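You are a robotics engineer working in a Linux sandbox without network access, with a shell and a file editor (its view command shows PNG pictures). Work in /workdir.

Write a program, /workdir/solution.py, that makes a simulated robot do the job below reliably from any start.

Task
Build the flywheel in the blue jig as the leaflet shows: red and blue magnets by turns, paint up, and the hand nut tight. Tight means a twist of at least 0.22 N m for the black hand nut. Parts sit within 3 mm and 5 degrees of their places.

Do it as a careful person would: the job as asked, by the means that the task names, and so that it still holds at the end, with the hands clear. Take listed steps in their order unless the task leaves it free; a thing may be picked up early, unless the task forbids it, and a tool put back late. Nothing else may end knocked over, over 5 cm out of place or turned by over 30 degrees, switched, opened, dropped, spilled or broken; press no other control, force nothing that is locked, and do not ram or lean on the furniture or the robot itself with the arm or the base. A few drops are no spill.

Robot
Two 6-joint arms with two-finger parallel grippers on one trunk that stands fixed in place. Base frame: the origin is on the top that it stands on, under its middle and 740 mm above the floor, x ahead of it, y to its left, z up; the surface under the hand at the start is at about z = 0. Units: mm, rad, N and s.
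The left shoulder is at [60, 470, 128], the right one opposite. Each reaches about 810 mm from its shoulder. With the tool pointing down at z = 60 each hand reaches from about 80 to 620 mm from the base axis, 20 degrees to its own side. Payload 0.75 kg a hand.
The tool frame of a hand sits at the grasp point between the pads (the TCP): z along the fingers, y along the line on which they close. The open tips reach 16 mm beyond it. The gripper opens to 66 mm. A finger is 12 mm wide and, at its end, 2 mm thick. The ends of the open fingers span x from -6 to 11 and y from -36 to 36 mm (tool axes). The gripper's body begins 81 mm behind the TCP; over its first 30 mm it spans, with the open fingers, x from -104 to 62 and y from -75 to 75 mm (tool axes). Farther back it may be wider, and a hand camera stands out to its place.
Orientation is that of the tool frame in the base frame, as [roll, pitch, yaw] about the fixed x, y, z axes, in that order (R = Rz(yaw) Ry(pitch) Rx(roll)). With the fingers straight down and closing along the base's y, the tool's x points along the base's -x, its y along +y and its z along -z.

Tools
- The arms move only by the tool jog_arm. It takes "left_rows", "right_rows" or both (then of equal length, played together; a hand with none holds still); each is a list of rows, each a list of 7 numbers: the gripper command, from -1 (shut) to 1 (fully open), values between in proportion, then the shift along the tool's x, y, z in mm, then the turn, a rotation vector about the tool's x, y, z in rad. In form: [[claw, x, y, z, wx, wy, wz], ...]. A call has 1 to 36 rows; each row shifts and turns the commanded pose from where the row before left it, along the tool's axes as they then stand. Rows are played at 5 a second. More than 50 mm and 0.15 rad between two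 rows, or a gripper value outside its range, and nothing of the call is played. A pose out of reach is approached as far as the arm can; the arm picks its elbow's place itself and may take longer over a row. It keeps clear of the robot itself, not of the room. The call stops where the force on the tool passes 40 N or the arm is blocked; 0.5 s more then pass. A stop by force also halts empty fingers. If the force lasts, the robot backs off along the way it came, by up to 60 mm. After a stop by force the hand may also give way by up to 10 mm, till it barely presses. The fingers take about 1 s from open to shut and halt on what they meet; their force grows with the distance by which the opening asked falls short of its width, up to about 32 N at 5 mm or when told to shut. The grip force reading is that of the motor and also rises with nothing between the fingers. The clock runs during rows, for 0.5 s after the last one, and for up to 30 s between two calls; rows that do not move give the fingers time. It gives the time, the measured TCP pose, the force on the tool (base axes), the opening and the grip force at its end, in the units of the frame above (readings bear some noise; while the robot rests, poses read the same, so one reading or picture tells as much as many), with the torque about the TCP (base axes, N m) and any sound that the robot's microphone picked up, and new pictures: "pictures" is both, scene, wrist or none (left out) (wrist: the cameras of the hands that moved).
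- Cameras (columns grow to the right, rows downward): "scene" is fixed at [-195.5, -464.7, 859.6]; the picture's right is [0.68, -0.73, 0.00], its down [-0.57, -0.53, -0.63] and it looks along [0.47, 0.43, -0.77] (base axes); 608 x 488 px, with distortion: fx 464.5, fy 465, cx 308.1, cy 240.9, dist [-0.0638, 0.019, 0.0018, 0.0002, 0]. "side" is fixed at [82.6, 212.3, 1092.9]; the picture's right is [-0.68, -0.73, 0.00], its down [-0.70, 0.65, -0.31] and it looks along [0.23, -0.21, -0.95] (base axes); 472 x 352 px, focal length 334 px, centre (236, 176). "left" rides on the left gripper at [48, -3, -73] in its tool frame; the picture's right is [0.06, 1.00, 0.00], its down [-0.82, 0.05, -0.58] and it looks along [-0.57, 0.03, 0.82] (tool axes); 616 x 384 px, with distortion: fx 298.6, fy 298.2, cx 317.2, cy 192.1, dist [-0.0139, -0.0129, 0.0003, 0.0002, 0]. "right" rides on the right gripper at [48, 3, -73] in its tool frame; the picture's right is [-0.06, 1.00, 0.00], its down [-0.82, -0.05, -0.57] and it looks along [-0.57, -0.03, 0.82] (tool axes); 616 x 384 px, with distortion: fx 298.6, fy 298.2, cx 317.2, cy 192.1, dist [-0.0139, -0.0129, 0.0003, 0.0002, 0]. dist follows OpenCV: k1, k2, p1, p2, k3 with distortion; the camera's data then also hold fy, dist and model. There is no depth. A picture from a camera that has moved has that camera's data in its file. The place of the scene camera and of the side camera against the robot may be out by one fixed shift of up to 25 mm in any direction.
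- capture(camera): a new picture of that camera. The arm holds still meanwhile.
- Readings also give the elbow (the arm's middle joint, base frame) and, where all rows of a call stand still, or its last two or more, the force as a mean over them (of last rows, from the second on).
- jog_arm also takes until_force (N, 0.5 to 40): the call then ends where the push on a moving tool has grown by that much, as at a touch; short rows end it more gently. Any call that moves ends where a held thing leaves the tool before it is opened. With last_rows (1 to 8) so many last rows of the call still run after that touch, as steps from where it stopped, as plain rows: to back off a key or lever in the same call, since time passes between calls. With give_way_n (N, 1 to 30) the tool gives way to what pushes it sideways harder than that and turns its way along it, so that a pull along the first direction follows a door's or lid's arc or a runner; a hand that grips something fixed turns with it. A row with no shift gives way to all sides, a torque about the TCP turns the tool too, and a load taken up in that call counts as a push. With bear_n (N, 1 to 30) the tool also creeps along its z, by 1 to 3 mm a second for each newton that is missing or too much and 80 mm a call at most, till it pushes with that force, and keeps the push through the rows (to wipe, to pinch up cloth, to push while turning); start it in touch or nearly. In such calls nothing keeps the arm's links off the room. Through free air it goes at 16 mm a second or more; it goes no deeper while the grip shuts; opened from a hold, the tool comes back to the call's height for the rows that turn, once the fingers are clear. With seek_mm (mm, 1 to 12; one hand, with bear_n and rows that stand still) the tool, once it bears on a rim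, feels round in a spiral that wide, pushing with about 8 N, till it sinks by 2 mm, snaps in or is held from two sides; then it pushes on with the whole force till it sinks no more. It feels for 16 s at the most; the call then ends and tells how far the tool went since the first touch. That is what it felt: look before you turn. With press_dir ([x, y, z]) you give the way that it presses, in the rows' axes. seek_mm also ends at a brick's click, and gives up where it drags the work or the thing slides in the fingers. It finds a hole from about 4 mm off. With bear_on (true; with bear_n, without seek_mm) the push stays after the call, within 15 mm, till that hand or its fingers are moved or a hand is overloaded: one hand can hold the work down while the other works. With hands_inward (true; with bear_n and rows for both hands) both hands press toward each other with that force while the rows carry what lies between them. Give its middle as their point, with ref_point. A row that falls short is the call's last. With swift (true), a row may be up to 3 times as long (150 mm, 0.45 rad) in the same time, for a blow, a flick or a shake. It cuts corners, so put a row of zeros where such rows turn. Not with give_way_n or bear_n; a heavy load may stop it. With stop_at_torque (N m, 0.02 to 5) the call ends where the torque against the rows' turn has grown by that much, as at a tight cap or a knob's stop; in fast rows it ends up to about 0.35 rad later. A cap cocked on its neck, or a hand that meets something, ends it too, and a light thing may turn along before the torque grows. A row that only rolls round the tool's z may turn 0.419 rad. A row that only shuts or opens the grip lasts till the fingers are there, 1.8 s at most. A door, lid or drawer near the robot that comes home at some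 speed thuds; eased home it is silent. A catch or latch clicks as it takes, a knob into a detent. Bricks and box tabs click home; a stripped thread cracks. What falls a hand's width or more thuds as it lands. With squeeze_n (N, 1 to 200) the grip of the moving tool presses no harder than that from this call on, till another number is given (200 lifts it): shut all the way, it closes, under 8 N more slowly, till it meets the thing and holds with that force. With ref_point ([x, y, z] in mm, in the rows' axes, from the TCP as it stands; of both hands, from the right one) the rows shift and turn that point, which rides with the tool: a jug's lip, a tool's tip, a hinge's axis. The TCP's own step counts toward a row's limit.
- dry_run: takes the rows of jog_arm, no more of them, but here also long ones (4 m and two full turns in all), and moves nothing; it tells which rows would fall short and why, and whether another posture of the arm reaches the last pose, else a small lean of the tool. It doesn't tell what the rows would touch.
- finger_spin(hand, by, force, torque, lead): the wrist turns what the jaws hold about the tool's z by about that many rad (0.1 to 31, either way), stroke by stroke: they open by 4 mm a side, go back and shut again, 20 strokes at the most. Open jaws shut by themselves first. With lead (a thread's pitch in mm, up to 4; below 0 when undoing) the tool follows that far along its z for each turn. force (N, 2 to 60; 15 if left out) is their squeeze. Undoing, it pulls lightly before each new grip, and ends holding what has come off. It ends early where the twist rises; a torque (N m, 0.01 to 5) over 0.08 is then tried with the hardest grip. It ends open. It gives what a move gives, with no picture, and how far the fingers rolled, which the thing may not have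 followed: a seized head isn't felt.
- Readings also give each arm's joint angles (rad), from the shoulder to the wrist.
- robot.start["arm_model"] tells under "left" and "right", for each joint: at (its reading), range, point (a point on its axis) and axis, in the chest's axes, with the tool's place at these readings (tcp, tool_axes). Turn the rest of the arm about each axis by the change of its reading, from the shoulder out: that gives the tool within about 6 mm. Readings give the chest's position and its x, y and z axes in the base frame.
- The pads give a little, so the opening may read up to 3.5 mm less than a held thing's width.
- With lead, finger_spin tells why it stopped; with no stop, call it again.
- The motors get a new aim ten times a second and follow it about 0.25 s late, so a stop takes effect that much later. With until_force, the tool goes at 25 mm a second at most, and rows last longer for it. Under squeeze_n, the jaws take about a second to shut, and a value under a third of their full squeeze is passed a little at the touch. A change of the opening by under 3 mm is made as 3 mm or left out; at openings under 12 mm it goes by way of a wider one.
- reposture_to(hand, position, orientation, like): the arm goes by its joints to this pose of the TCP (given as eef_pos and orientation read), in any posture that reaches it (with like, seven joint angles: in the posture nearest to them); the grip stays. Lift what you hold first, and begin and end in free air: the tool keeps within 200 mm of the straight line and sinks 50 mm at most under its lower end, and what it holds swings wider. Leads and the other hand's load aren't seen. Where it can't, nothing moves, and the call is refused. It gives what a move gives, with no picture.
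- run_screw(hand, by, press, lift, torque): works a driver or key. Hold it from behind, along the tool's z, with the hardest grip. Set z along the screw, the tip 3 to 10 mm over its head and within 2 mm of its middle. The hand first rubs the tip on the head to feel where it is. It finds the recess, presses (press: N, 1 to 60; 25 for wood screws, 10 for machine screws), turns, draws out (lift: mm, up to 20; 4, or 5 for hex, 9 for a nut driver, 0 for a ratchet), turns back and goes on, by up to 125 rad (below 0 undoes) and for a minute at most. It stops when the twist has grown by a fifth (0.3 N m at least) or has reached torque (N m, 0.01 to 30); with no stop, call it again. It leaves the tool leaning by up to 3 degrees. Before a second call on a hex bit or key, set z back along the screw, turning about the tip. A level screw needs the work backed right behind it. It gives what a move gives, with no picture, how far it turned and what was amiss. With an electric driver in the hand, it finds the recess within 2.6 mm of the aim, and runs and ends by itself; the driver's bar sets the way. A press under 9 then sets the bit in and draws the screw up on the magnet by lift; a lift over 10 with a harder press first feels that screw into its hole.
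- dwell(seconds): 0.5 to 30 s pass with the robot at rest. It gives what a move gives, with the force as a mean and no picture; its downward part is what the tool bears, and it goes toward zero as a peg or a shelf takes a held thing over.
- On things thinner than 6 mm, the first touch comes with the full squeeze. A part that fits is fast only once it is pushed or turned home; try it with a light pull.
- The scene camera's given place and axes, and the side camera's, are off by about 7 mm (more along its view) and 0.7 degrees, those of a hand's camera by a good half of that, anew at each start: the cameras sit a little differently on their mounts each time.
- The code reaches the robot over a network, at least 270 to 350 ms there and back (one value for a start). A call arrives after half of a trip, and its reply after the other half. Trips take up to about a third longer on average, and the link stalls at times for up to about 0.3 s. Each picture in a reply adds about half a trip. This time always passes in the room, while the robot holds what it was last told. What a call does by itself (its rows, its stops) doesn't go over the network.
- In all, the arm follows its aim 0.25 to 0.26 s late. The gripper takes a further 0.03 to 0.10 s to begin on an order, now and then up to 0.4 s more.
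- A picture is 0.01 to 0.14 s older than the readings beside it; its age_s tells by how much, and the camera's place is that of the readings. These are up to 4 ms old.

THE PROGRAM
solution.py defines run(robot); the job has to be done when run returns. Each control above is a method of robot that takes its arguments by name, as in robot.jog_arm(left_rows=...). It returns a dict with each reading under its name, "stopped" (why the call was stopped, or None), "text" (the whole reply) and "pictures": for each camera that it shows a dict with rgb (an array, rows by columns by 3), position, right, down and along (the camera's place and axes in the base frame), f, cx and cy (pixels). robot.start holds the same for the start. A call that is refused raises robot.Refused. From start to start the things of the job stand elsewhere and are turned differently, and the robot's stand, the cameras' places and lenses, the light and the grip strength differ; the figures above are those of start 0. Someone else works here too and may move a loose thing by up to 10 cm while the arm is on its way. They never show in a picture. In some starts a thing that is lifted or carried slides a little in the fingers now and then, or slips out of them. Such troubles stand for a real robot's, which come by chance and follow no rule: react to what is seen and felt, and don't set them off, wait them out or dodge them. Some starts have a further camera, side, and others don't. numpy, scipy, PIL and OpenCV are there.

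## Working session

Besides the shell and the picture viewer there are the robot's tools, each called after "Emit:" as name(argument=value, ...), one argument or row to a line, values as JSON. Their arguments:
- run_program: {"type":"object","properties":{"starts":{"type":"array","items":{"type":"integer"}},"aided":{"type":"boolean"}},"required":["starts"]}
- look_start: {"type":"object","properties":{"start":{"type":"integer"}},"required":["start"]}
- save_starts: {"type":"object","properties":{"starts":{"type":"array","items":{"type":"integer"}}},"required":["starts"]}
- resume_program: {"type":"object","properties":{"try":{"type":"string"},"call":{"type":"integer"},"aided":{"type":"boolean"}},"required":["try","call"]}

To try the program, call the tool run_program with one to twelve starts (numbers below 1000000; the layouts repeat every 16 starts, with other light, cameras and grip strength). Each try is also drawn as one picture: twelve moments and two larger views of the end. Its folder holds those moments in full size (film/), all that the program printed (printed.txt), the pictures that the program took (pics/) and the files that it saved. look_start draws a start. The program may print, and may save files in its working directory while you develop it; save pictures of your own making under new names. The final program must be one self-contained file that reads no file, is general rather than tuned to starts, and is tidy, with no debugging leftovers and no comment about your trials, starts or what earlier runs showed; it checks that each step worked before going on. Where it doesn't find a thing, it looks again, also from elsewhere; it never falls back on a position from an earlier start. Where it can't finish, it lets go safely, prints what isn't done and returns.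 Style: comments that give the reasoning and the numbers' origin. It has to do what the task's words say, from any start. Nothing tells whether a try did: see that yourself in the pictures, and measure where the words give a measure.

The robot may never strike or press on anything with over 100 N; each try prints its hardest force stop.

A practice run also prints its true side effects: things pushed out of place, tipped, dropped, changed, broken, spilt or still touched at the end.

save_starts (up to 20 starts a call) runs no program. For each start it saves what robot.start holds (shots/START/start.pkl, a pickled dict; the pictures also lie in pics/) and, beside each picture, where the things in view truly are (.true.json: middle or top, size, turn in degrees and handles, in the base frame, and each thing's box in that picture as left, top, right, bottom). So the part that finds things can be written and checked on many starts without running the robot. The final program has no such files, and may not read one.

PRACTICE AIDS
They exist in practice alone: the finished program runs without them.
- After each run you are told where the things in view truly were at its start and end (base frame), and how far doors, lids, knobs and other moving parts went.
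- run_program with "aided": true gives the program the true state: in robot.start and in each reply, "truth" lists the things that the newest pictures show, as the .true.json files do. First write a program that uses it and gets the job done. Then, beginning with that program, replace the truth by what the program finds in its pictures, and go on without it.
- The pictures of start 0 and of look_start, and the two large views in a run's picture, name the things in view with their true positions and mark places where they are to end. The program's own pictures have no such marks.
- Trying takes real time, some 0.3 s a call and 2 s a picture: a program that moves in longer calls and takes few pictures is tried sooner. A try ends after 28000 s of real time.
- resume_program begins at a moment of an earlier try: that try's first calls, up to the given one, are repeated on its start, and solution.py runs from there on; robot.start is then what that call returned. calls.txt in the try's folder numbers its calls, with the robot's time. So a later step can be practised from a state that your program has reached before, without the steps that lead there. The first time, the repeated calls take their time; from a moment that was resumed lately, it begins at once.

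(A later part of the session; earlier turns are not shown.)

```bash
        for hand in sorted(SIDE, key=lambda hand: norm(SHOULDER[hand] - near) - 200 * (hand == self.hand)):
            views, candidates = [], []
            for view in self.sweep(hand, points, weights, 130, 1.5) if weights.sum() > 6 else ():
                views.append(view)
                new = bench.candidates(view, kind, thorough=True)
                candidates += new
                if self.confirm(bench.judge(kind, [c for c in new if c[0] > .58], views)[:1]):
                    return True
            if self.confirm(bench.judge(kind, candidates, views)[:2 + len(views) // 4]):
                return True
        return False


class Handler(Surveyor):
    """Takes parts up and puts them down."""

    def sense(self, anew=False):
        """The held part's fit in the newest picture, and whether it has slid or swung in the fingers.
        What lies behind it has edges too, so only a clearly better fit counts as such a change."""
        held, kind = self.held, self.held.kind
        sighting = self.rig.view.update().in_hand(kind.shape, self.bench.screens(apply(self.tool(), held.middle())))
        loose = np.array([1, .3, 1, (2 + 2 * kind.large) * DEG, 3 * DEG, 3 * DEG])
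        fit, changed = sighting.refine(held.pose, loose if anew else loose / 2, self.gripped.pose, COARSE[3:]), anew
        if anew or fit.support < self.gripped.support - .1:
            # A ring that hangs by its wall pries the jaws apart, by 7 degrees and more; other parts swing between the pads.
            changes = grid(range(-12, 13, 4), range(-12, 13, 3) if held.hold.round_axis else [0], [0])
            if fit.support < .5:
                swings = range(-6, 7, 6) if held.hold.round_axis else range(-78, 79, 6)
                changes = np.vstack([changes, grid(swings, range(-9, 10, 3) if held.hold.round_axis else [0], [0, 5])])
            pads = shift(PAD_MIDDLE, 0, TIP - 3)
            other = sighting.best([pads @ shift(z=z) @ rot(1, a * DEG) @ rot(0, b * DEG) @ inverse(pads) @ held.pose
                                   for a, b, z in changes], 4, loose)
            log("    searched %.2f %.0f vs %.2f %.0f" % (other.support, other.evidence, fit.support, fit.evidence), pose_text(difference(held.pose, other.pose, kind.shape.middle)), level=2)  #DEV
            if other.evidence > fit.evidence + 6 and other.support > fit.support + .05:
                fit, changed = other, True
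        log("   feel %.2f %.2f" % (fit.support, fit.seen), pose_text(difference(held.pose, fit.pose, kind.shape.middle)), "*" * changed)  #DEV
        snap("feel " + kind.name, sighting, fit.pose)  #DEV
        return (fit, changed) if fit.support > .35 else (Fit(held.pose), False)

    def feel(self, anew=False):
        """Notes how the held part, hanging free, sits in the fingers."""
        fit, changed = self.sense(anew)
        self.held.pose = fit.pose
        if changed:
            self.gripped = fit

    def closes_on(self, hold):
        """Shuts the fingers. The pads give, so the opening may read up to 3.5 mm short."""
        width = self.rig.grip(self.hand, 0)
        log("   grip %.1f of %.1f" % (width, hold.width))  #DEV
        return max(hold.width - 4.5, .8) < width < hold.width + 3

    def pick(self, part, plan):
        kind, grasp = part.kind, part.pose @ plan.grip
        part.shunned += (grasp,)
        rise = part.corners()[:, 2].max() + 10 - apply(grasp, hand_points(plan.opening))[:, 2].min()
        self.travel(shift(z=rise) @ grasp, plan.opening, look=True)
        fit = self.refit(self.rig.view, part, [part.pose], 5, turn=2)
        if fit.mark < .1:
            raise Trouble(f"the {kind.name} has gone")
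        part.pose = fit.pose
        grasp = part.pose @ plan.grip
        self.move([shift(z=rise - 4) @ grasp, grasp], NEAR, touching=True)
        for allowed in (1.3, 2):
            miss = difference(self.tool(), grasp, (0, 0, TIP))[:3]
            log("   at", miss)  #DEV
            if norm(miss) > 5:
                raise Trouble("the fingers met something")
            if norm(miss) > allowed:
                self.move(grasp, NEAR, touching=True)
        if not self.closes_on(plan.hold):
            part.misses += 1
            raise Trouble(f"the fingers didn't close on the {kind.name}")
        # The pads centre the part along their closing line.
        in_hand = inverse(self.tool()) @ part.pose
        in_hand = shift(y=(inverse(plan.grip) - in_hand)[1] @ np.r_[plan.grip[:3, 3], 1]) @ in_hand
        self.bench.loose.remove(part)
        self.held, self.gripped = Part(kind, in_hand, tries=part.tries, hold=plan.hold), Fit(in_hand, np.ones(1))
        self.arm.load = [(5, self.held.middle(), kind.mass)]
        self.move(shift(z=28) @ self.tool(), NEAR, look=True)
        self.feel(anew=True)

    def release(self, extra=0.):
        opening, self.held, self.arm.load = self.held.hold.width + RELEASE + .5 + extra, None, []
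        self.rig.grip(self.hand, opening)
        self.withdraw()

    def aim(self, pose):
        """The tool's pose that puts the held part there."""
        return pose @ inverse(self.held.pose)

    def put_down(self, pose):
        held = self.held
        self.travel(self.aim(shift(z=15) @ pose), look=True)
        self.feel()
        # Aiming a little too low makes sure that the part stands before it is let go; a small one would swing.
        self.move([self.aim(shift(z=z) @ pose) for z in (8, -2 if held.kind.large else -.5)], GENTLE, touching=True)
        log("   put down", pose_text(difference(pose, self.tool() @ held.pose)))  #DEV
        self.bench.loose.append(Part(held.kind, shift(*(self.tool() @ held.pose - pose)[:2, 3]) @ pose, 2, held.tries))
        self.release(10)

    def lay_down(self):
        """Puts the held part on a free place: upright, else on its side, else as it hangs in the fingers."""
        held, kind = self.held, self.held.kind
        for attitude in (None, *kind.tumbled[:2]):
            for plan in self.planner.stagings(self.hand, held, attitude):
                return self.put_down(plan.spot)
        for spot in self.planner.free_spots([self.hand], kind.shape.bound + 15):
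            tool = downward(np.arctan2(*(spot - SHOULDER[self.hand])[1::-1]), 0)
            lowest = apply(tool, np.vstack([held.corners(), hand_points(0)]))[:, 2].min()
            return self.put_down(shift(*(spot - apply(tool, held.middle()))[:2], 1 - lowest) @ tool @ held.pose)
        raise Defeat(f"there is no room to put the {kind.name} down")


class Fitter(Handler):
    """Sets parts into the jig and checks them there."""

    def sight_jig(self, but=None):
        """Where the jig is by the newest picture, for the arm as it stands now, and what else may hide things in it."""
        view, bench = self.rig.view.update(), self.bench
        screens = [(self.held.kind.shape, view.tool @ self.held.pose)] if self.held else []
        sighting, fit = bench.sight(view, "jig", screens + ([(but.kind.shape, bench.jig() @ but.pose)] if but else []), but)
        log("   jig %.2f %.2f" % (fit.support, fit.seen), pose_text(difference(bench.jig(), fit.pose, (0, 0, 45))))  #DEV
        snap("jig", sighting, fit.pose)  #DEV
        return fit.pose if fit.support > .4 else bench.jig()

    def in_jig(self, jig, part):
        """A part that has been set in, as the newest picture shows it in the frame of that pose of the jig."""
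        view = self.rig.view
        screens = [(self.held.kind.shape, inverse(jig) @ view.tool @ self.held.pose)] if self.held else []
        return Sighting(view.picture, inverse(jig) @ view.picture.pose, part.kind.shape, self.bench.assembly(part) + screens)

    def sight_seat(self, step):
        """Measures the held part, the jig, and the part that guides the held one, which has some play and
        may have been pushed round. Returns the jig's pose."""
        self.feel()
        jig, guide = self.sight_jig(), self.bench.guide(step)
        if guide:
            sighting = self.in_jig(jig, guide)
            fit = sighting.refine(guide.pose, spread(.15, .3, .05, 1), tolerances=COARSE[4:])
            log("   guide %.2f %.2f" % (fit.support, fit.seen), pose_text(difference(guide.seat, fit.pose)))  #DEV
            snap("guide", sighting, fit.pose)  #DEV
            if fit.support > .45:
                guide.settle(fit.pose)
        return jig

    def release_height(self, place):
        """How far over its seat the held part is when the fingers can go no deeper."""
        heights = np.arange(0, self.held.kind.entry - 2, .5)
        rooms = clearance(self.aim(shift(z=heights) @ place), swept_points(self.held.hold.width + RELEASE), self.bench.built())
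        return heights[np.argmax(rooms >= min(1, rooms.max()))]

    def approach(self, place):
        """Comes to 6 mm over the fit from well above it. The part then goes sideways only while it is clear,
        and each joint's play is taken up the same way as on the last stretch."""
        entry, height = self.held.kind.entry, difference(place, self.tool() @ self.held.pose)[2]
        rise = max(entry + 14 - height, 0)
        self.move([shift(z=rise) @ self.tool()] * int(rise > 2)
                  + [self.aim(shift(z=z) @ place) for z in (height + rise - 5, entry + 6)], NEAR, look=True)

    def depth(self, place):
        """How far the held part, which may be tipped by what it touches, still is over its seat."""
        pose = inverse(place) @ self.tool() @ self.sense()[0].pose
        log("   depth %.1f" % self.held.kind.rise(pose), pose_text(difference(np.eye(4), pose)))  #DEV
        return self.held.kind.rise(pose) if tilt(pose) < 10 * DEG else np.inf

    def enter(self, place):
        """Lowers the held part into the mouth of its fit; returns whether it went in. The soft arm presses
        with a few newtons only where it doesn't. The nut is turned on the stud, which helps it find the thread."""
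        entry, spins = self.held.kind.entry, self.held.hold.spins
        heights = entry + 2.5, entry - 4.5 if entry > 8 else -1
        self.move([self.aim(shift(z=z) @ place) for z in heights], GENTLE, touching=True, look=not spins)
        start = self.arm.q[5]
        if spins:
            self.rig.roll(self.hand, STROKE_END - start, LEAD, look=True, stop_at_torque=.3)
        entered = self.depth(place) < entry - 1.5
        if spins and not entered:
            self.rig.roll(self.hand, start - self.arm.q[5], LEAD)
        return entered

    def sink(self, place):
        """Takes the held part on down as far as the fingers can; returns whether it got there."""
        height = self.release_height(place)
        for push in (0 if height else 1, 3):
            self.move(self.aim(shift(z=height - push) @ place), GENTLE, touching=True, look=True)
            log("   sink to", height)  #DEV
            if self.depth(place) < height + 3.5:
                return True
        return False

    def insert(self, step, seat):
        """Sets the held part in. Where it sits up on an edge, it is lifted and tried again."""
        held, kind, bench = self.held, self.held.kind, self.bench
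        self.travel(self.aim(bench.jig() @ shift(z=kind.hover) @ bench.offset(step) @ seat), look=True)
        held.seat = seat
        for attempt in range(2 * len(PECKS)):
            jig = self.sight_seat(step)
            place = jig @ bench.offset(step) @ seat
            miss = difference(place, self.tool() @ held.pose)
            log("   over", pose_text(miss))  #DEV
            if norm(miss[3:]) > 10 * DEG or held.misses >= kind.patience:
                break
            if attempt and norm(miss[:2]) < 3 and norm(miss[3:]) < 3 * DEG and miss[2] > kind.entry + 2.5:
                aside = shift(*PECKS[held.misses % len(PECKS)])
                # Once it is in, it is steered to the leaflet's place, which takes its guide round with it.
                inner = jig @ shift(*bench.offset(step)[:2, 3]) @ seat
                if self.enter(aside @ place) and (held.hold.spins or kind.entry < 8 or self.sink(aside @ inner)):
                    bench.seated.append(Part(kind, bench.offset(step) @ seat, tries=held.tries, seat=seat))
                    return self.release()
                held.misses += 1
            self.approach(place)
        raise Trouble(f"the {kind.name} won't go in")

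    def inspect(self, part):
        """Looks at a part that has been set in, from the side so that its height shows."""
        corners = part.kind.shape.corners
        top = corners[corners[:, 2] > corners[:, 2].max() - 1]
        view = self.look_at(apply(self.bench.jig() @ part.pose, top[::1 + len(top) // 10]), 130 + part.kind.shape.radius,
                            but=part, slant=38 * DEG, unlike=part.shunned)
        part.shunned += (view.picture.pose,)
        return self.in_jig(self.sight_jig(part), part)

    def check(self, part):
        """The part's fit in its seat, and the best one for it standing proud or askew."""
        kind, sighting = part.kind, self.inspect(part)
        seated = sighting.refine(part.pose, spread(.45, .4, .3, 2), tolerances=COARSE[4:])
        seated.likeness = sighting.slide(seated.pose, .1)[0]
        poses = [*shift(z=np.arange(3, kind.entry + 3, 2)) @ part.pose]
        if kind.large:
            poses += [*(shift(z=[0, kind.entry / 2])[:, None] @ kind.leaning(part.pose, (3, 6, 10))).reshape(-1, 4, 4)]
        proud = sighting.best(poses, 1.5, spread(.7, 1.5, 2.5, 3))
        log("   check seated %.2f = %.2f %.2f, %.2f" % (seated.mark, seated.likeness, seated.support, seated.seen), pose_text(difference(part.seat, seated.pose)), "proud %.2f = %.2f %.2f" % (proud.mark, proud.likeness, proud.support), pose_text(difference(part.seat, proud.pose)))  #DEV
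        snap("check " + kind.name, sighting, seated.pose)  #DEV
        snap("check proud", sighting, proud.pose)  #DEV
        return seated, proud

    def press(self, part, pose):
        """Presses a part home with the shut fingers, where it stands highest in that pose.
        Returns whether they got down to where its top belongs."""
        kind = part.kind
        top = kind.tops[apply(pose, kind.tops)[:, 2].argmax()]
        tool = self.planner.press_pose(self.hand, apply(self.bench.jig() @ part.pose, top), part)
        if tool is None:
            return False
        height = max(apply(pose, top)[2] - apply(part.pose, top)[2], 0)
        self.travel(shift(z=max(height, kind.entry) + 10) @ tool, 0, look=True)
        tool = self.sight_jig(part) @ inverse(self.bench.jig()) @ tool
        self.move(shift(z=height + 5) @ tool, NEAR, touching=True)
        # Going 5 mm beyond what the fingers touch presses with 5 to 15 N.
        for _ in range(8):
            goal = max(height - 5, -3.5)
            self.move(shift(z=goal) @ tool, GENTLE, touching=True)
            height = difference(tool, self.tool(), (PAD_MIDDLE, 0, TIP))[2]
            log("   pressed to %.1f of %.1f" % (height, goal))  #DEV
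            if goal < -3 or height > goal + 3.5:
                break
        self.withdraw()
        return height < 1.8

    def take_out(self, part, fit):
        """Counts a part that isn't in its seat as loose again."""
        log("TAKE OUT", part.kind.name)  #DEV
        self.bench.seated.remove(part)
        if fit.mark > .2:
            self.bench.loose.append(Part(part.kind, self.bench.jig() @ fit.pose, 9, part.tries))
        else:
            self.search(part.kind, self.bench.jig()[:3, 3], 120)

    def settle(self, part):
        """Makes sure that a part which has been let go sits in its seat."""
        seated, proud = self.check(part)
        better = proud.mark > 1.15 * seated.mark and part.kind.rise(inverse(part.seat) @ proud.pose) > 3
        if seated.mark > (.08 if part.firm else .15) and (part.firm or not better):
            part.settle(seated.pose)
            part.checked = True
        elif part.misses < 2:
            part.misses += 1
            part.firm = part.firm or self.press(part, proud.pose if better else part.pose)
        elif part.kind.name == "nut":
            raise Defeat("the nut is tight, but doesn't seem to be down on the bar")
        else:
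            self.take_out(part, proud)

    def stroke_start(self, tools):
        """Of these poses of the tool, the one from which the wrist can turn farthest."""
        angles = self.rig.calibration.joints(self.hand, tools)[:, 5]
        best = abs(angles - STROKE_START).argmin()
        return best, angles[best]

    def tighten(self):
        """Turns on in small steps till the twist is reached; returns whether it was."""
        for count in range(30):
            self.rig.roll(self.hand, .025)
            log("   twist %.2f q6 %.3f" % (self.arm.twist, self.arm.q[5]), level=2)  #DEV
            if self.arm.twist > TIGHT:
                return True
            if self.arm.q[5] > 3 or count > 12 and self.arm.twist < .2:
                break
        return False

    def screw(self, nut):
        """Runs the nut down the stud stroke by stroke, each time gripped in two of its notches, and tightens it."""
        kind, hold, sighting = nut.kind, nut.kind.holds[0], self.inspect(nut)
        poses = shift(z=np.arange(0, 14, 2))[:, None] @ nut.seat @ turns(6, 60 * DEG)
        fit = sighting.best(poses.reshape(-1, 4, 4), 1.5, spread(.5, 1.5, 1.5, 5))
        log("   nut %.2f" % fit.mark, pose_text(difference(nut.seat, fit.pose)))  #DEV
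        snap("nut", sighting, fit.pose)  #DEV
        if fit.mark < .12 or fit.pose[2, 3] > nut.seat[2, 3] + kind.entry + 1:
            nut.misses += 1
            return self.take_out(nut, fit) if nut.misses > 1 else None
        nut.pose, jig = shift(z=fit.pose[2, 3]) @ rot(2, heading(fit.pose)), self.bench.jig()
        # The thread is six turns long, which makes eight strokes.
        for stroke in range(12):
            grips = inverse(jig) @ hold_poses(hold, Part(kind, jig @ nut.pose), None)
            best, start = self.stroke_start(jig @ grips)
            if stroke:
                self.rig.roll(self.hand, start - self.arm.q[5])
            else:
                self.travel(jig @ shift(z=24) @ grips[best], hold.width + 13, look=True)
                jig = self.sight_jig()
            self.move([jig @ shift(z=z) @ grips[best] for z in ([0] if stroke else [18, 0])], NEAR, touching=True)
            log("   stroke", stroke, pose_text(difference(jig @ grips[best], self.tool())), "nut %.1f" % (nut.pose[2, 3] - nut.seat[2, 3]))  #DEV
            if not self.closes_on(hold):
                raise Trouble("the fingers didn't close on the nut")
            start, left = self.arm.q[5], nut.pose[2, 3] - nut.seat[2, 3]
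            # Near the end the wrist goes slower, as the stop comes late.
            if self.rig.roll(self.hand, STROKE_END - start, LEAD, pace=1 if left > 3 else .5, stop_at_torque=.15):
                nut.firm = self.tighten()
            turn = self.arm.q[5] - start
            down = left if nut.firm else min(LEAD * turn / (2 * np.pi), left)
            nut.pose = shift(z=-down) @ rot(2, -turn) @ nut.pose
            log("   turned %.2f" % turn, "twist %.2f" % self.arm.twist)  #DEV
            self.rig.grip(self.hand, hold.width + 13)
            if nut.firm:
                break
        self.withdraw()


class Builder(Fitter):
    """Follows the leaflet."""

    def seating(self, part, seats, hands):
        """The best plan that takes a part straight into a seat, or None."""
        kind = part.kind
        order = np.arange(len(seats)) // kind.symmetry * (.6 if kind.name == "rivet" else 0)
        plans = [self.planner.plan(hand, part, self.bench.jig() @ shift(z=kind.drop) @ seats, order, True) for hand in hands]
        return min((plan for plan in plans if plan), key=lambda plan: plan.cost + (plan.hand == "left"), default=None)

    def staging(self, part, seats, hands):
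        """The best plan that stands a part on the table, where a new grip can take it into a seat, or None."""
        found = []
        for hand in hands:
            for plan in islice(self.planner.stagings(hand, part), 5):
                staged = Part(part.kind, plan.spot)
                with self.bench.without(part):
                    onward = self.seating(staged, seats, SIDE)
                if onward:
                    plan.cost += onward.cost
                    found.append(plan)
                if sum(plan.hand == hand for plan in found) > 1:
                    break
        return min(found, key=lambda plan: plan.cost, default=None)

    def choose(self, part, seats, hands):
        """The plan for a part, or None. A detour has to be much easier than the straight way."""
        direct = self.seating(part, seats, hands)
        if direct and direct.cost < 4 + 3 * part.tries:
            return direct
        detour = self.staging(part, seats, hands)
        if not direct and not detour and not part.hold:
            # What can't be stood up at once, as when it is upside down, is first laid on its side.
            plans = (plan for hand in hands for attitude in part.kind.tumbled[:2] for plan in self.planner.stagings(hand, part, attitude))
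            return next(plans, None)
        return detour if detour and (not direct or detour.cost < direct.cost + 1 - 3 * part.tries) else direct

    def fetch(self, step):
        """Takes up a part for the step, if it is where it was last seen."""
        kind, bench = KINDS[step.name], self.bench
        parts = [part for part in bench.loose if part.kind is kind]
        if not parts:
            for _ in range(2):
                if self.search(kind, bench.jig()[:3, 3], 600):
                    return
                bench.mistaken = []
            raise Defeat(f"no {kind.name} was found")
        part = max(parts, key=lambda p: p.likeness - len(p.shunned) / 3)
        seats = bench.offset(step) @ bench.free_seats(step)
        hands = sorted(SIDE, key=lambda hand: norm(SHOULDER[hand] - part.middle()))
        plan = self.choose(part, seats, hands)
        log("PART", kind.name, "%.2f" % part.likeness, pose_text(part.pose), plan and (plan.hand, round(float(plan.cost), 1)))  #DEV
        self.use(plan.hand if plan else hands[0])
        if part.misses > 2 or not self.examine(part, part.pose @ plan.grip if plan else None):
            # It was a stain, or someone has moved it, by 100 mm at most.
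            bench.loose.remove(part)
            bench.mistaken.append(part)
            self.search(kind, part.middle(), 120)
            return
        part.tries += 1
        plan = self.choose(part, seats, [self.hand])
        if not plan:
            part.misses, part.likeness = part.misses + 1, .2
            raise Trouble(f"the {kind.name} can't be reached")
        log("   plan cost %.1f" % plan.cost, "lean %.0f" % (180 - tilt(part.pose @ plan.grip) / DEG), "opening", plan.opening, "goal", plan.goal if plan.spot is None else pose_text(plan.spot))  #DEV
        self.pick(part, plan)

    def deliver(self, step):
        """Sets the held part in, or puts it down for a better grip."""
        held, seats = self.held, self.bench.free_seats(step)
        plan = held.misses < held.kind.patience and self.choose(held, self.bench.offset(step) @ seats, [self.hand])
        log("   deliver", plan and ("cost %.1f" % plan.cost, pose_text(seats[plan.goal]) if plan.spot is None else "spot " + pose_text(plan.spot)))  #DEV
        if not plan:
            self.lay_down()
        elif plan.spot is not None:
            self.put_down(plan.spot)
        elif held.hold.spins:
            self.insert(step, seats[self.stroke_start(self.aim(self.bench.jig() @ seats))[0]])
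        else:
            self.insert(step, seats[plan.goal])

    def recover(self):
        """Gets the hand clear after a trouble, and keeps hold of the part if it is still there."""
        held, where = self.held, self.tool()[:3, 3] * (1, 1, 0)
        if held and self.rig.grip(self.hand, 0) > max(held.hold.width - 4.5, .8):
            held.seat = None
            self.withdraw()
            self.rig.look(self.hand)
            return self.feel(anew=True)
        self.held, self.arm.load = None, []
        if held and held.seat is not None:  # it fell over its seat, and may well be in it
            self.bench.seated.append(Part(held.kind, held.seat, tries=held.tries, seat=held.seat))
        if not held and not self.arm.asked and self.arm.opening > .8:
            self.rig.grip(self.hand, self.arm.opening + 2 * RELEASE)
        self.withdraw()
        if held and held.seat is None:
            self.search(held.kind, where, 120)

    def advance(self, step):
        """Does the next thing that the step needs. Returns whether the step was done already."""
        unchecked = [part for part in self.bench.seated if not part.checked]
        if self.held:
            self.deliver(step)
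        elif unchecked and step.name == "nut" and not unchecked[0].firm:
            self.screw(unchecked[0])
        elif unchecked:
            self.settle(unchecked[0])
        elif len(self.bench.free_seats(step)):
            self.fetch(step)
        else:
            return True
        return False

    def build(self):
        for step in STEPS:
            troubled = False
            for _ in range(10 * len(step.seats) + 20):
                dev_checkpoint(self, troubled)  #DEV
                try:
                    if troubled:
                        troubled = False
                        self.recover()
                    elif self.advance(step):
                        break
                except Trouble as trouble:
                    dev_trouble(trouble)  #DEV
                    troubled = True
            else:
                raise Defeat(f"the {step.name} couldn't be set in")

    def finish(self):
        """Puts down what is still held, and takes the hand clear."""
        for _ in range(3):
            with suppress(Trouble, Defeat):
                if self.held or not self.arm.asked:
                    self.recover()
                if self.held:
                    self.lay_down()
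                self.withdraw()
                return self.park()

    def missing(self):
        counts = {step.name: len(step.seats) - sum(p.checked and p.kind.name == step.name for p in self.bench.seated) for step in STEPS}
        return ", ".join(f"{count} x {name}" for name, count in counts.items() if count)


def run(robot):
    robot = dev_wrap(robot)  #DEV
    builder = Builder(robot)
    try:
        if not dev_resume(builder):  #DEV
            builder.survey()  #DEV
        builder.survey()  #FINAL
        builder.build()
        print("The flywheel is built and the nut is tight.")
    except (Trouble, Defeat) as trouble:
        print(f"Not done, because {trouble}. Not in place: {builder.missing()}.")
    finally:
        builder.finish()
        dev_end(builder)  #DEV
E
cd dev; python3 - <<'E'
from ed import *
sub('a','''from copy import copy
from dataclasses import dataclass
from functools import cached_property
''','''from contextlib import contextmanager, suppress
from copy import copy
from dataclasses import dataclass
from functools import cached_property
from itertools import islice
''')
sub('e','''    def roll(self, hand, angle, lead=0., look=False, **stops):
        """Turns the last joint alone, and follows a thread of that lead (mm a turn)."""
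        arm, count = self.arms[hand], int(abs(angle) / Arm.ROW_ROLL) + 1''','''    def roll(self, hand, angle, lead=0., pace=1., look=False, **stops):
        """Turns the last joint alone, at that share of its full pace, and follows a thread of that lead (mm a turn)."""
        arm, count = self.arms[hand], int(abs(angle) / (pace * Arm.ROW_ROLL)) + 1''')
sub('f','''    tops: np.ndarray = None  # points at which it can be pressed home
''','''    tops: np.ndarray = None  # points at which it can be pressed home
    patience: int = 12  # how often it is tried in its fit before it is gripped anew
''')
sub('f','''    def turned(self, sighting, pose):''','''    def leaning(self, pose, angles=(10, 20)):
        """The pose tipped every way by these angles (degrees), with its lowest point kept as high as it is."""
        poses = np.array([nudged(pose, np.r_[0, 0, 0, a * DEG * axis], self.shape.middle) for a in angles for axis in ring_of(1, 0, 8)])
        lowest = apply(poses, self.shape.corners)[..., 2].min(1)
        return shift(z=apply(pose, self.shape.corners)[:, 2].min() - lowest) @ poses

    def turned(self, sighting, pose):''')
sub('f','''tops=ring_of(0, 22, 1))''','''tops=ring_of(0, 22, 1), patience=6)''')
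sub('f','''    seat: np.ndarray = None  # where the leaflet has it, once it is set in
    checked: bool = False  # it has been seen to sit there
    tight: bool = False  # of the nut
''','''    shunned: tuple = ()  # grips or views that have been tried
    seat: np.ndarray = None  # where the leaflet has it, once it is over its seat or in it
    firm: bool = False  # it has been felt to be home, or tight
    checked: bool = False  # it has been seen to be
''')
sub('f','''    def corners(self):
        return apply(self.pose, self.kind.shape.corners)
''','''    def corners(self):
        return apply(self.pose, self.kind.shape.corners)

    def settle(self, pose):
        """Notes where in its play a part sits in its seat."""
        self.pose = shift(*pose[:2, 3], self.seat[2, 3]) @ rot(2, heading(pose))
''')
sub('g','''    def racks(self):''','''    def guide(self, step):
        return next((part for part in self.seated if part.kind.name == step.guide), None)

    def offset(self, step):
        """How far the part that guides a step's parts, and with it their seats, is from where the leaflet has it."""
        guide = self.guide(step)
        return guide.pose @ inverse(guide.seat) if guide else np.eye(4)

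    def free_seats(self, step):
        """The step's free seats, in each turn that fits."""
        taken = [part.seat for part in self.seated if part.kind.name == step.name]
        free = [seat for seat in step.seats if all(norm((seat - other)[:3, 3]) > 1 for other in taken)]
        free = free[:max(DEV_LIMITS.get(step.name, 99) - len(taken), 0)]  #DEV
        return (np.reshape(free, (-1, 1, 4, 4)) @ turns(KINDS[step.name].symmetry)).reshape(-1, 4, 4)

    @contextmanager
    def without(self, part):
        """The bench as it will be once that part has been taken."""
        loose, self.loose = self.loose, [other for other in self.loose if other is not part]
        yield
        self.loose = loose

    def racks(self):''')
sub('g','''    def sight(self, view, name, screens=()):''','''    def sight(self, view, name, screens=(), but=None):''')
sub('g','''self.assembly() if name == "jig" else shape, screens)''','''self.assembly(but) if name == "jig" else shape, screens)''')
sub('g','''        return [part for part in sorted(parts, key=lambda p: -p.likeness) if part.likeness > .22]
''','''        return [part for part in sorted(parts, key=lambda p: -p.likeness) if part.likeness > .22]

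    def scan(self, views, kind, wanted):
        """Takes the likeliest parts of the kind in these views into the list of loose ones."""
        self.loose += self.judge(kind, [found for view in views for found in self.candidates(view, kind)], views)[:wanted]
''')
sub('h','''            costs[slope > .75] = np.inf
''','''            for tried in part.shunned:
                costs += 2 * (norm(difference(tried, tools)[:, 3:]) < .6)
            costs[slope > .75] = np.inf
''')
sub('h','''    def camera_poses(self''','''    def stagings(self, hand, part, attitude=None):
        """Yields plans that put the part on a free place, upright or in that attitude."""
        kind = part.kind
        for spot in self.free_spots({hand, "right"}, norm(kind.shape.corners[:, :2]).max(), part):
            poses = shift(*spot) @ turns(18) @ kind.looks(99, attitude)[0]
            plan = self.plan(hand, part, poses, np.zeros(len(poses)), False)
            if plan:
                plan.spot = poses[plan.goal]
                yield plan

    def camera_poses(self''')
sub('i','''            except Trouble as trouble:
                log("sweep:", trouble)  #DEV
                pass
            shown[best] = False''','''            except Trouble as trouble:  #DEV
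                log("sweep:", trouble)  #DEV
            shown[best] = False''')
sub('i','''            try:
                self.travel(tools[best], FULL_OPENING, look=True)''','''            with suppress(Trouble):
                self.travel(tools[best], FULL_OPENING, look=True)''')
sub('i','''            except Trouble as trouble:  #DEV
                log("sweep:", trouble)  #DEV
''','')
sub('e','''    """Something didn't work out, and may be tried again."""
''','''    """Something didn't work out, and may be tried again."""
    def __init__(self, text):  #DEV
        super().__init__(text)  #DEV
        log("trouble:", text)  #DEV
''')
E
cat > plantest.py <<'E'
from off import *
exec(open('hooks.py').read().split('def log')[0])
for s in map(int,sys.argv[1:]):
  d,rig,b,views=setup(s);t=time.time()
  for kind in KINDS.values(): b.scan(views,kind,COUNT.get(kind.name,1))
  print('  scan %.0f s'%(time.time()-t),' '.join('%s %.2f'%(p.kind.name[:3],p.likeness) for p in b.loose))
  pickle.dump((rig.calibration.__dict__,list(b.fixtures),b.leaflet,[(p.kind.name,p.pose,p.likeness) for p in b.loose],truths(d)),open(f'/workdir/dev/bench{s}.pkl','wb'))
E
cat > plan2.py <<'E'
"""plans on the benches stored by plantest.py"""
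from off import *
exec(open('hooks.py').read().split('def log')[0])
def bench_job(s):
  rb=Fake();rb.start=load(s)['start'];job=Builder(rb);b=job.bench
  cal,fx,b.leaflet,loose,T=pickle.load(open(f'/workdir/dev/bench{s}.pkl','rb'));job.rig.calibration.__dict__.update(cal)
  b.fixtures={n:{'jig':JIG,'magnet rack':MAGNET_RACK,'rivet rack':RIVET_RACK}[n] for n in fx};b.loose=[Part(KINDS[k],p,l) for k,p,l in loose]
  return job,T
if __name__=='__main__':
 for s in map(int,sys.argv[1:]):
  job,T=bench_job(s);b=job.bench;rig=job.rig;print(s,pose_text(b.jig()))
  for step in STEPS:
    kind=KINDS[step.name]
    for part in [p for p in b.loose if p.kind is kind]:
        t=time.time();seats=b.free_seats(step)
        plan=job.choose(part,seats,sorted(SIDE,key=lambda hand:norm(SHOULDER[hand]-part.middle())));k=0
        if not plan: print('  NO PLAN',kind.name,'%.2f'%part.likeness,pose_text(part.pose));b.loose.remove(part)
        else:
          t1=time.time();spot=plan.spot;msg=''
          job.hand=plan.hand;park=shift(*SHOULDER[job.hand][:2])@shift(240,0,200)@downward(0,0)
          v=job.planner.view_pose(plan.hand,part.middle()[None],125+kind.shape.radius,part.pose@plan.grip,part)
          try: job.planner.route(plan.hand,park,v,swept_points(66));job.planner.route(plan.hand,v,shift(z=30)@part.pose@plan.grip,swept_points(66))
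          except Exception as e: msg='VIEW '+str(e)
          b.loose.remove(part);goal=(b.jig()@shift(z=kind.hover)@seats[plan.goal] if spot is None else spot)@plan.grip
          try: path=job.planner.route(plan.hand,shift(z=28)@part.pose@plan.grip,goal,swept_points(plan.hold.width,Part(kind,inverse(plan.grip))));top=apply(rig.calibration.tool(plan.hand,path[5:-5])@inverse(plan.grip),(0,0,0))[:,2].min()
          except Trouble: top=-1
          if plan.cost>4.5 or spot is not None or top<0 or top>110 or msg: print(' ',kind.name,'%.2f'%part.likeness,pose_text(part.pose),plan.hand,'cost %.1f lean %.0f'%(plan.cost,180-tilt(part.pose@plan.grip)/DEG),plan.opening,'' if spot is None else 'STAGE','level %.0f'%top,msg)
          k=plan.goal if spot is None else 0
        p=Part(kind,seats[k],seat=seats[k]);b.seated.append(p)
E
export OMP_NUM_THREADS=1; env | grep PYTHONPATH; (python3 plantest.py 0 1 2 3 4 5 6 7 > /tmp/o1.txt 2>&1 &  python3 plantest.py 8 9 10 11 12 13 14 15 > /tmp/o2.txt 2>&1; wait); cat /tmp/o1.txt /tmp/o2.txt | grep -v fits | cut -c1-260
```

```text
0 jig from scene 0.88 [330.31  -5.01] -0.6657229594474179
Traceback (most recent call last):
  File "/workdir/dev/plantest.py", line 5, in <module>
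    for kind in KINDS.values(): b.scan(views,kind,COUNT.get(kind.name,1))
                                ~~~~~~^^^^^^^^^^^^^^^^^^^^^^^^^^^^^^^^^^^
  File "/workdir/src/g_bench.py", line 279, in scan
    self.loose += self.judge(kind, [found for view in views for found in self.candidates(view, kind)], views)[:wanted]
                                                                         ~~~~~~~~~~~~~~~^^^^^^^^^^^^
  File "/workdir/src/g_bench.py", line 252, in candidates
    if likeness > .12 and self.possible(kind, pose):
                          ~~~~~~~~~~~~~^^^^^^^^^^^^
  File "/workdir/src/g_bench.py", line 242, in possible
    solid = self.furniture() + self.built() + self.racks() * kind.large
                                              ~~~~~~~~~~~~~^~~~~~~~~~~~
TypeError: can't multiply sequence by non-int of type 'numpy.bool'
8 jig from scene 0.83 [301.2   11.79] 0.7400264617009238
Traceback (most recent call last):
  File "/workdir/dev/plantest.py", line 5, in <module>
    for kind in KINDS.values(): b.scan(views,kind,COUNT.get(kind.name,1))
                                ~~~~~~^^^^^^^^^^^^^^^^^^^^^^^^^^^^^^^^^^^
  File "/workdir/src/g_bench.py", line 279, in scan
    self.loose += self.judge(kind, [found for view in views for found in self.candidates(view, kind)], views)[:wanted]
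                                                                         ~~~~~~~~~~~~~~~^^^^^^^^^^^^
  File "/workdir/src/g_bench.py", line 252, in candidates
    if likeness > .12 and self.possible(kind, pose):
                          ~~~~~~~~~~~~~^^^^^^^^^^^^
  File "/workdir/src/g_bench.py", line 242, in possible
    solid = self.furniture() + self.built() + self.racks() * kind.large
                                              ~~~~~~~~~~~~~^~~~~~~~~~~~
TypeError: can't multiply sequence by non-int of type 'numpy.bool'
```

```bash
cd /workdir; wc -l src/*; ls dev
```

```text
   196 src/a_geometry.py
   285 src/b_shapes.py
   297 src/c_vision.py
   127 src/d_calibration.py
   233 src/e_arms.py
   154 src/f_parts.py
   279 src/g_bench.py
   269 src/h_planner.py
   726 src/i_job.py
  2566 total
__pycache__
a.py
cal1.py
cal2.py
ck.py
cl.py
core.py
dbg1.py
ed.py
edgestat.py
eng.py
exp12.py
heights.py
hooks.py
kin.py
lagfit.py
lagfit2.py
lagfit3.py
lg.sh
lib0.py
lib1.py
m2.py
m3.py
m4.py
m5.py
m6.py
meas.py
mont.py
mv.py
mvstat.py
off.py
pfit.py
pic.py
plan2.py
plantest.py
prep.py
replay.py
show.py
sn.py
stiff.py
t.py
t1.py
t2.py
t3.py
t4.py
t5.py
tr.py
x_nut.py
```

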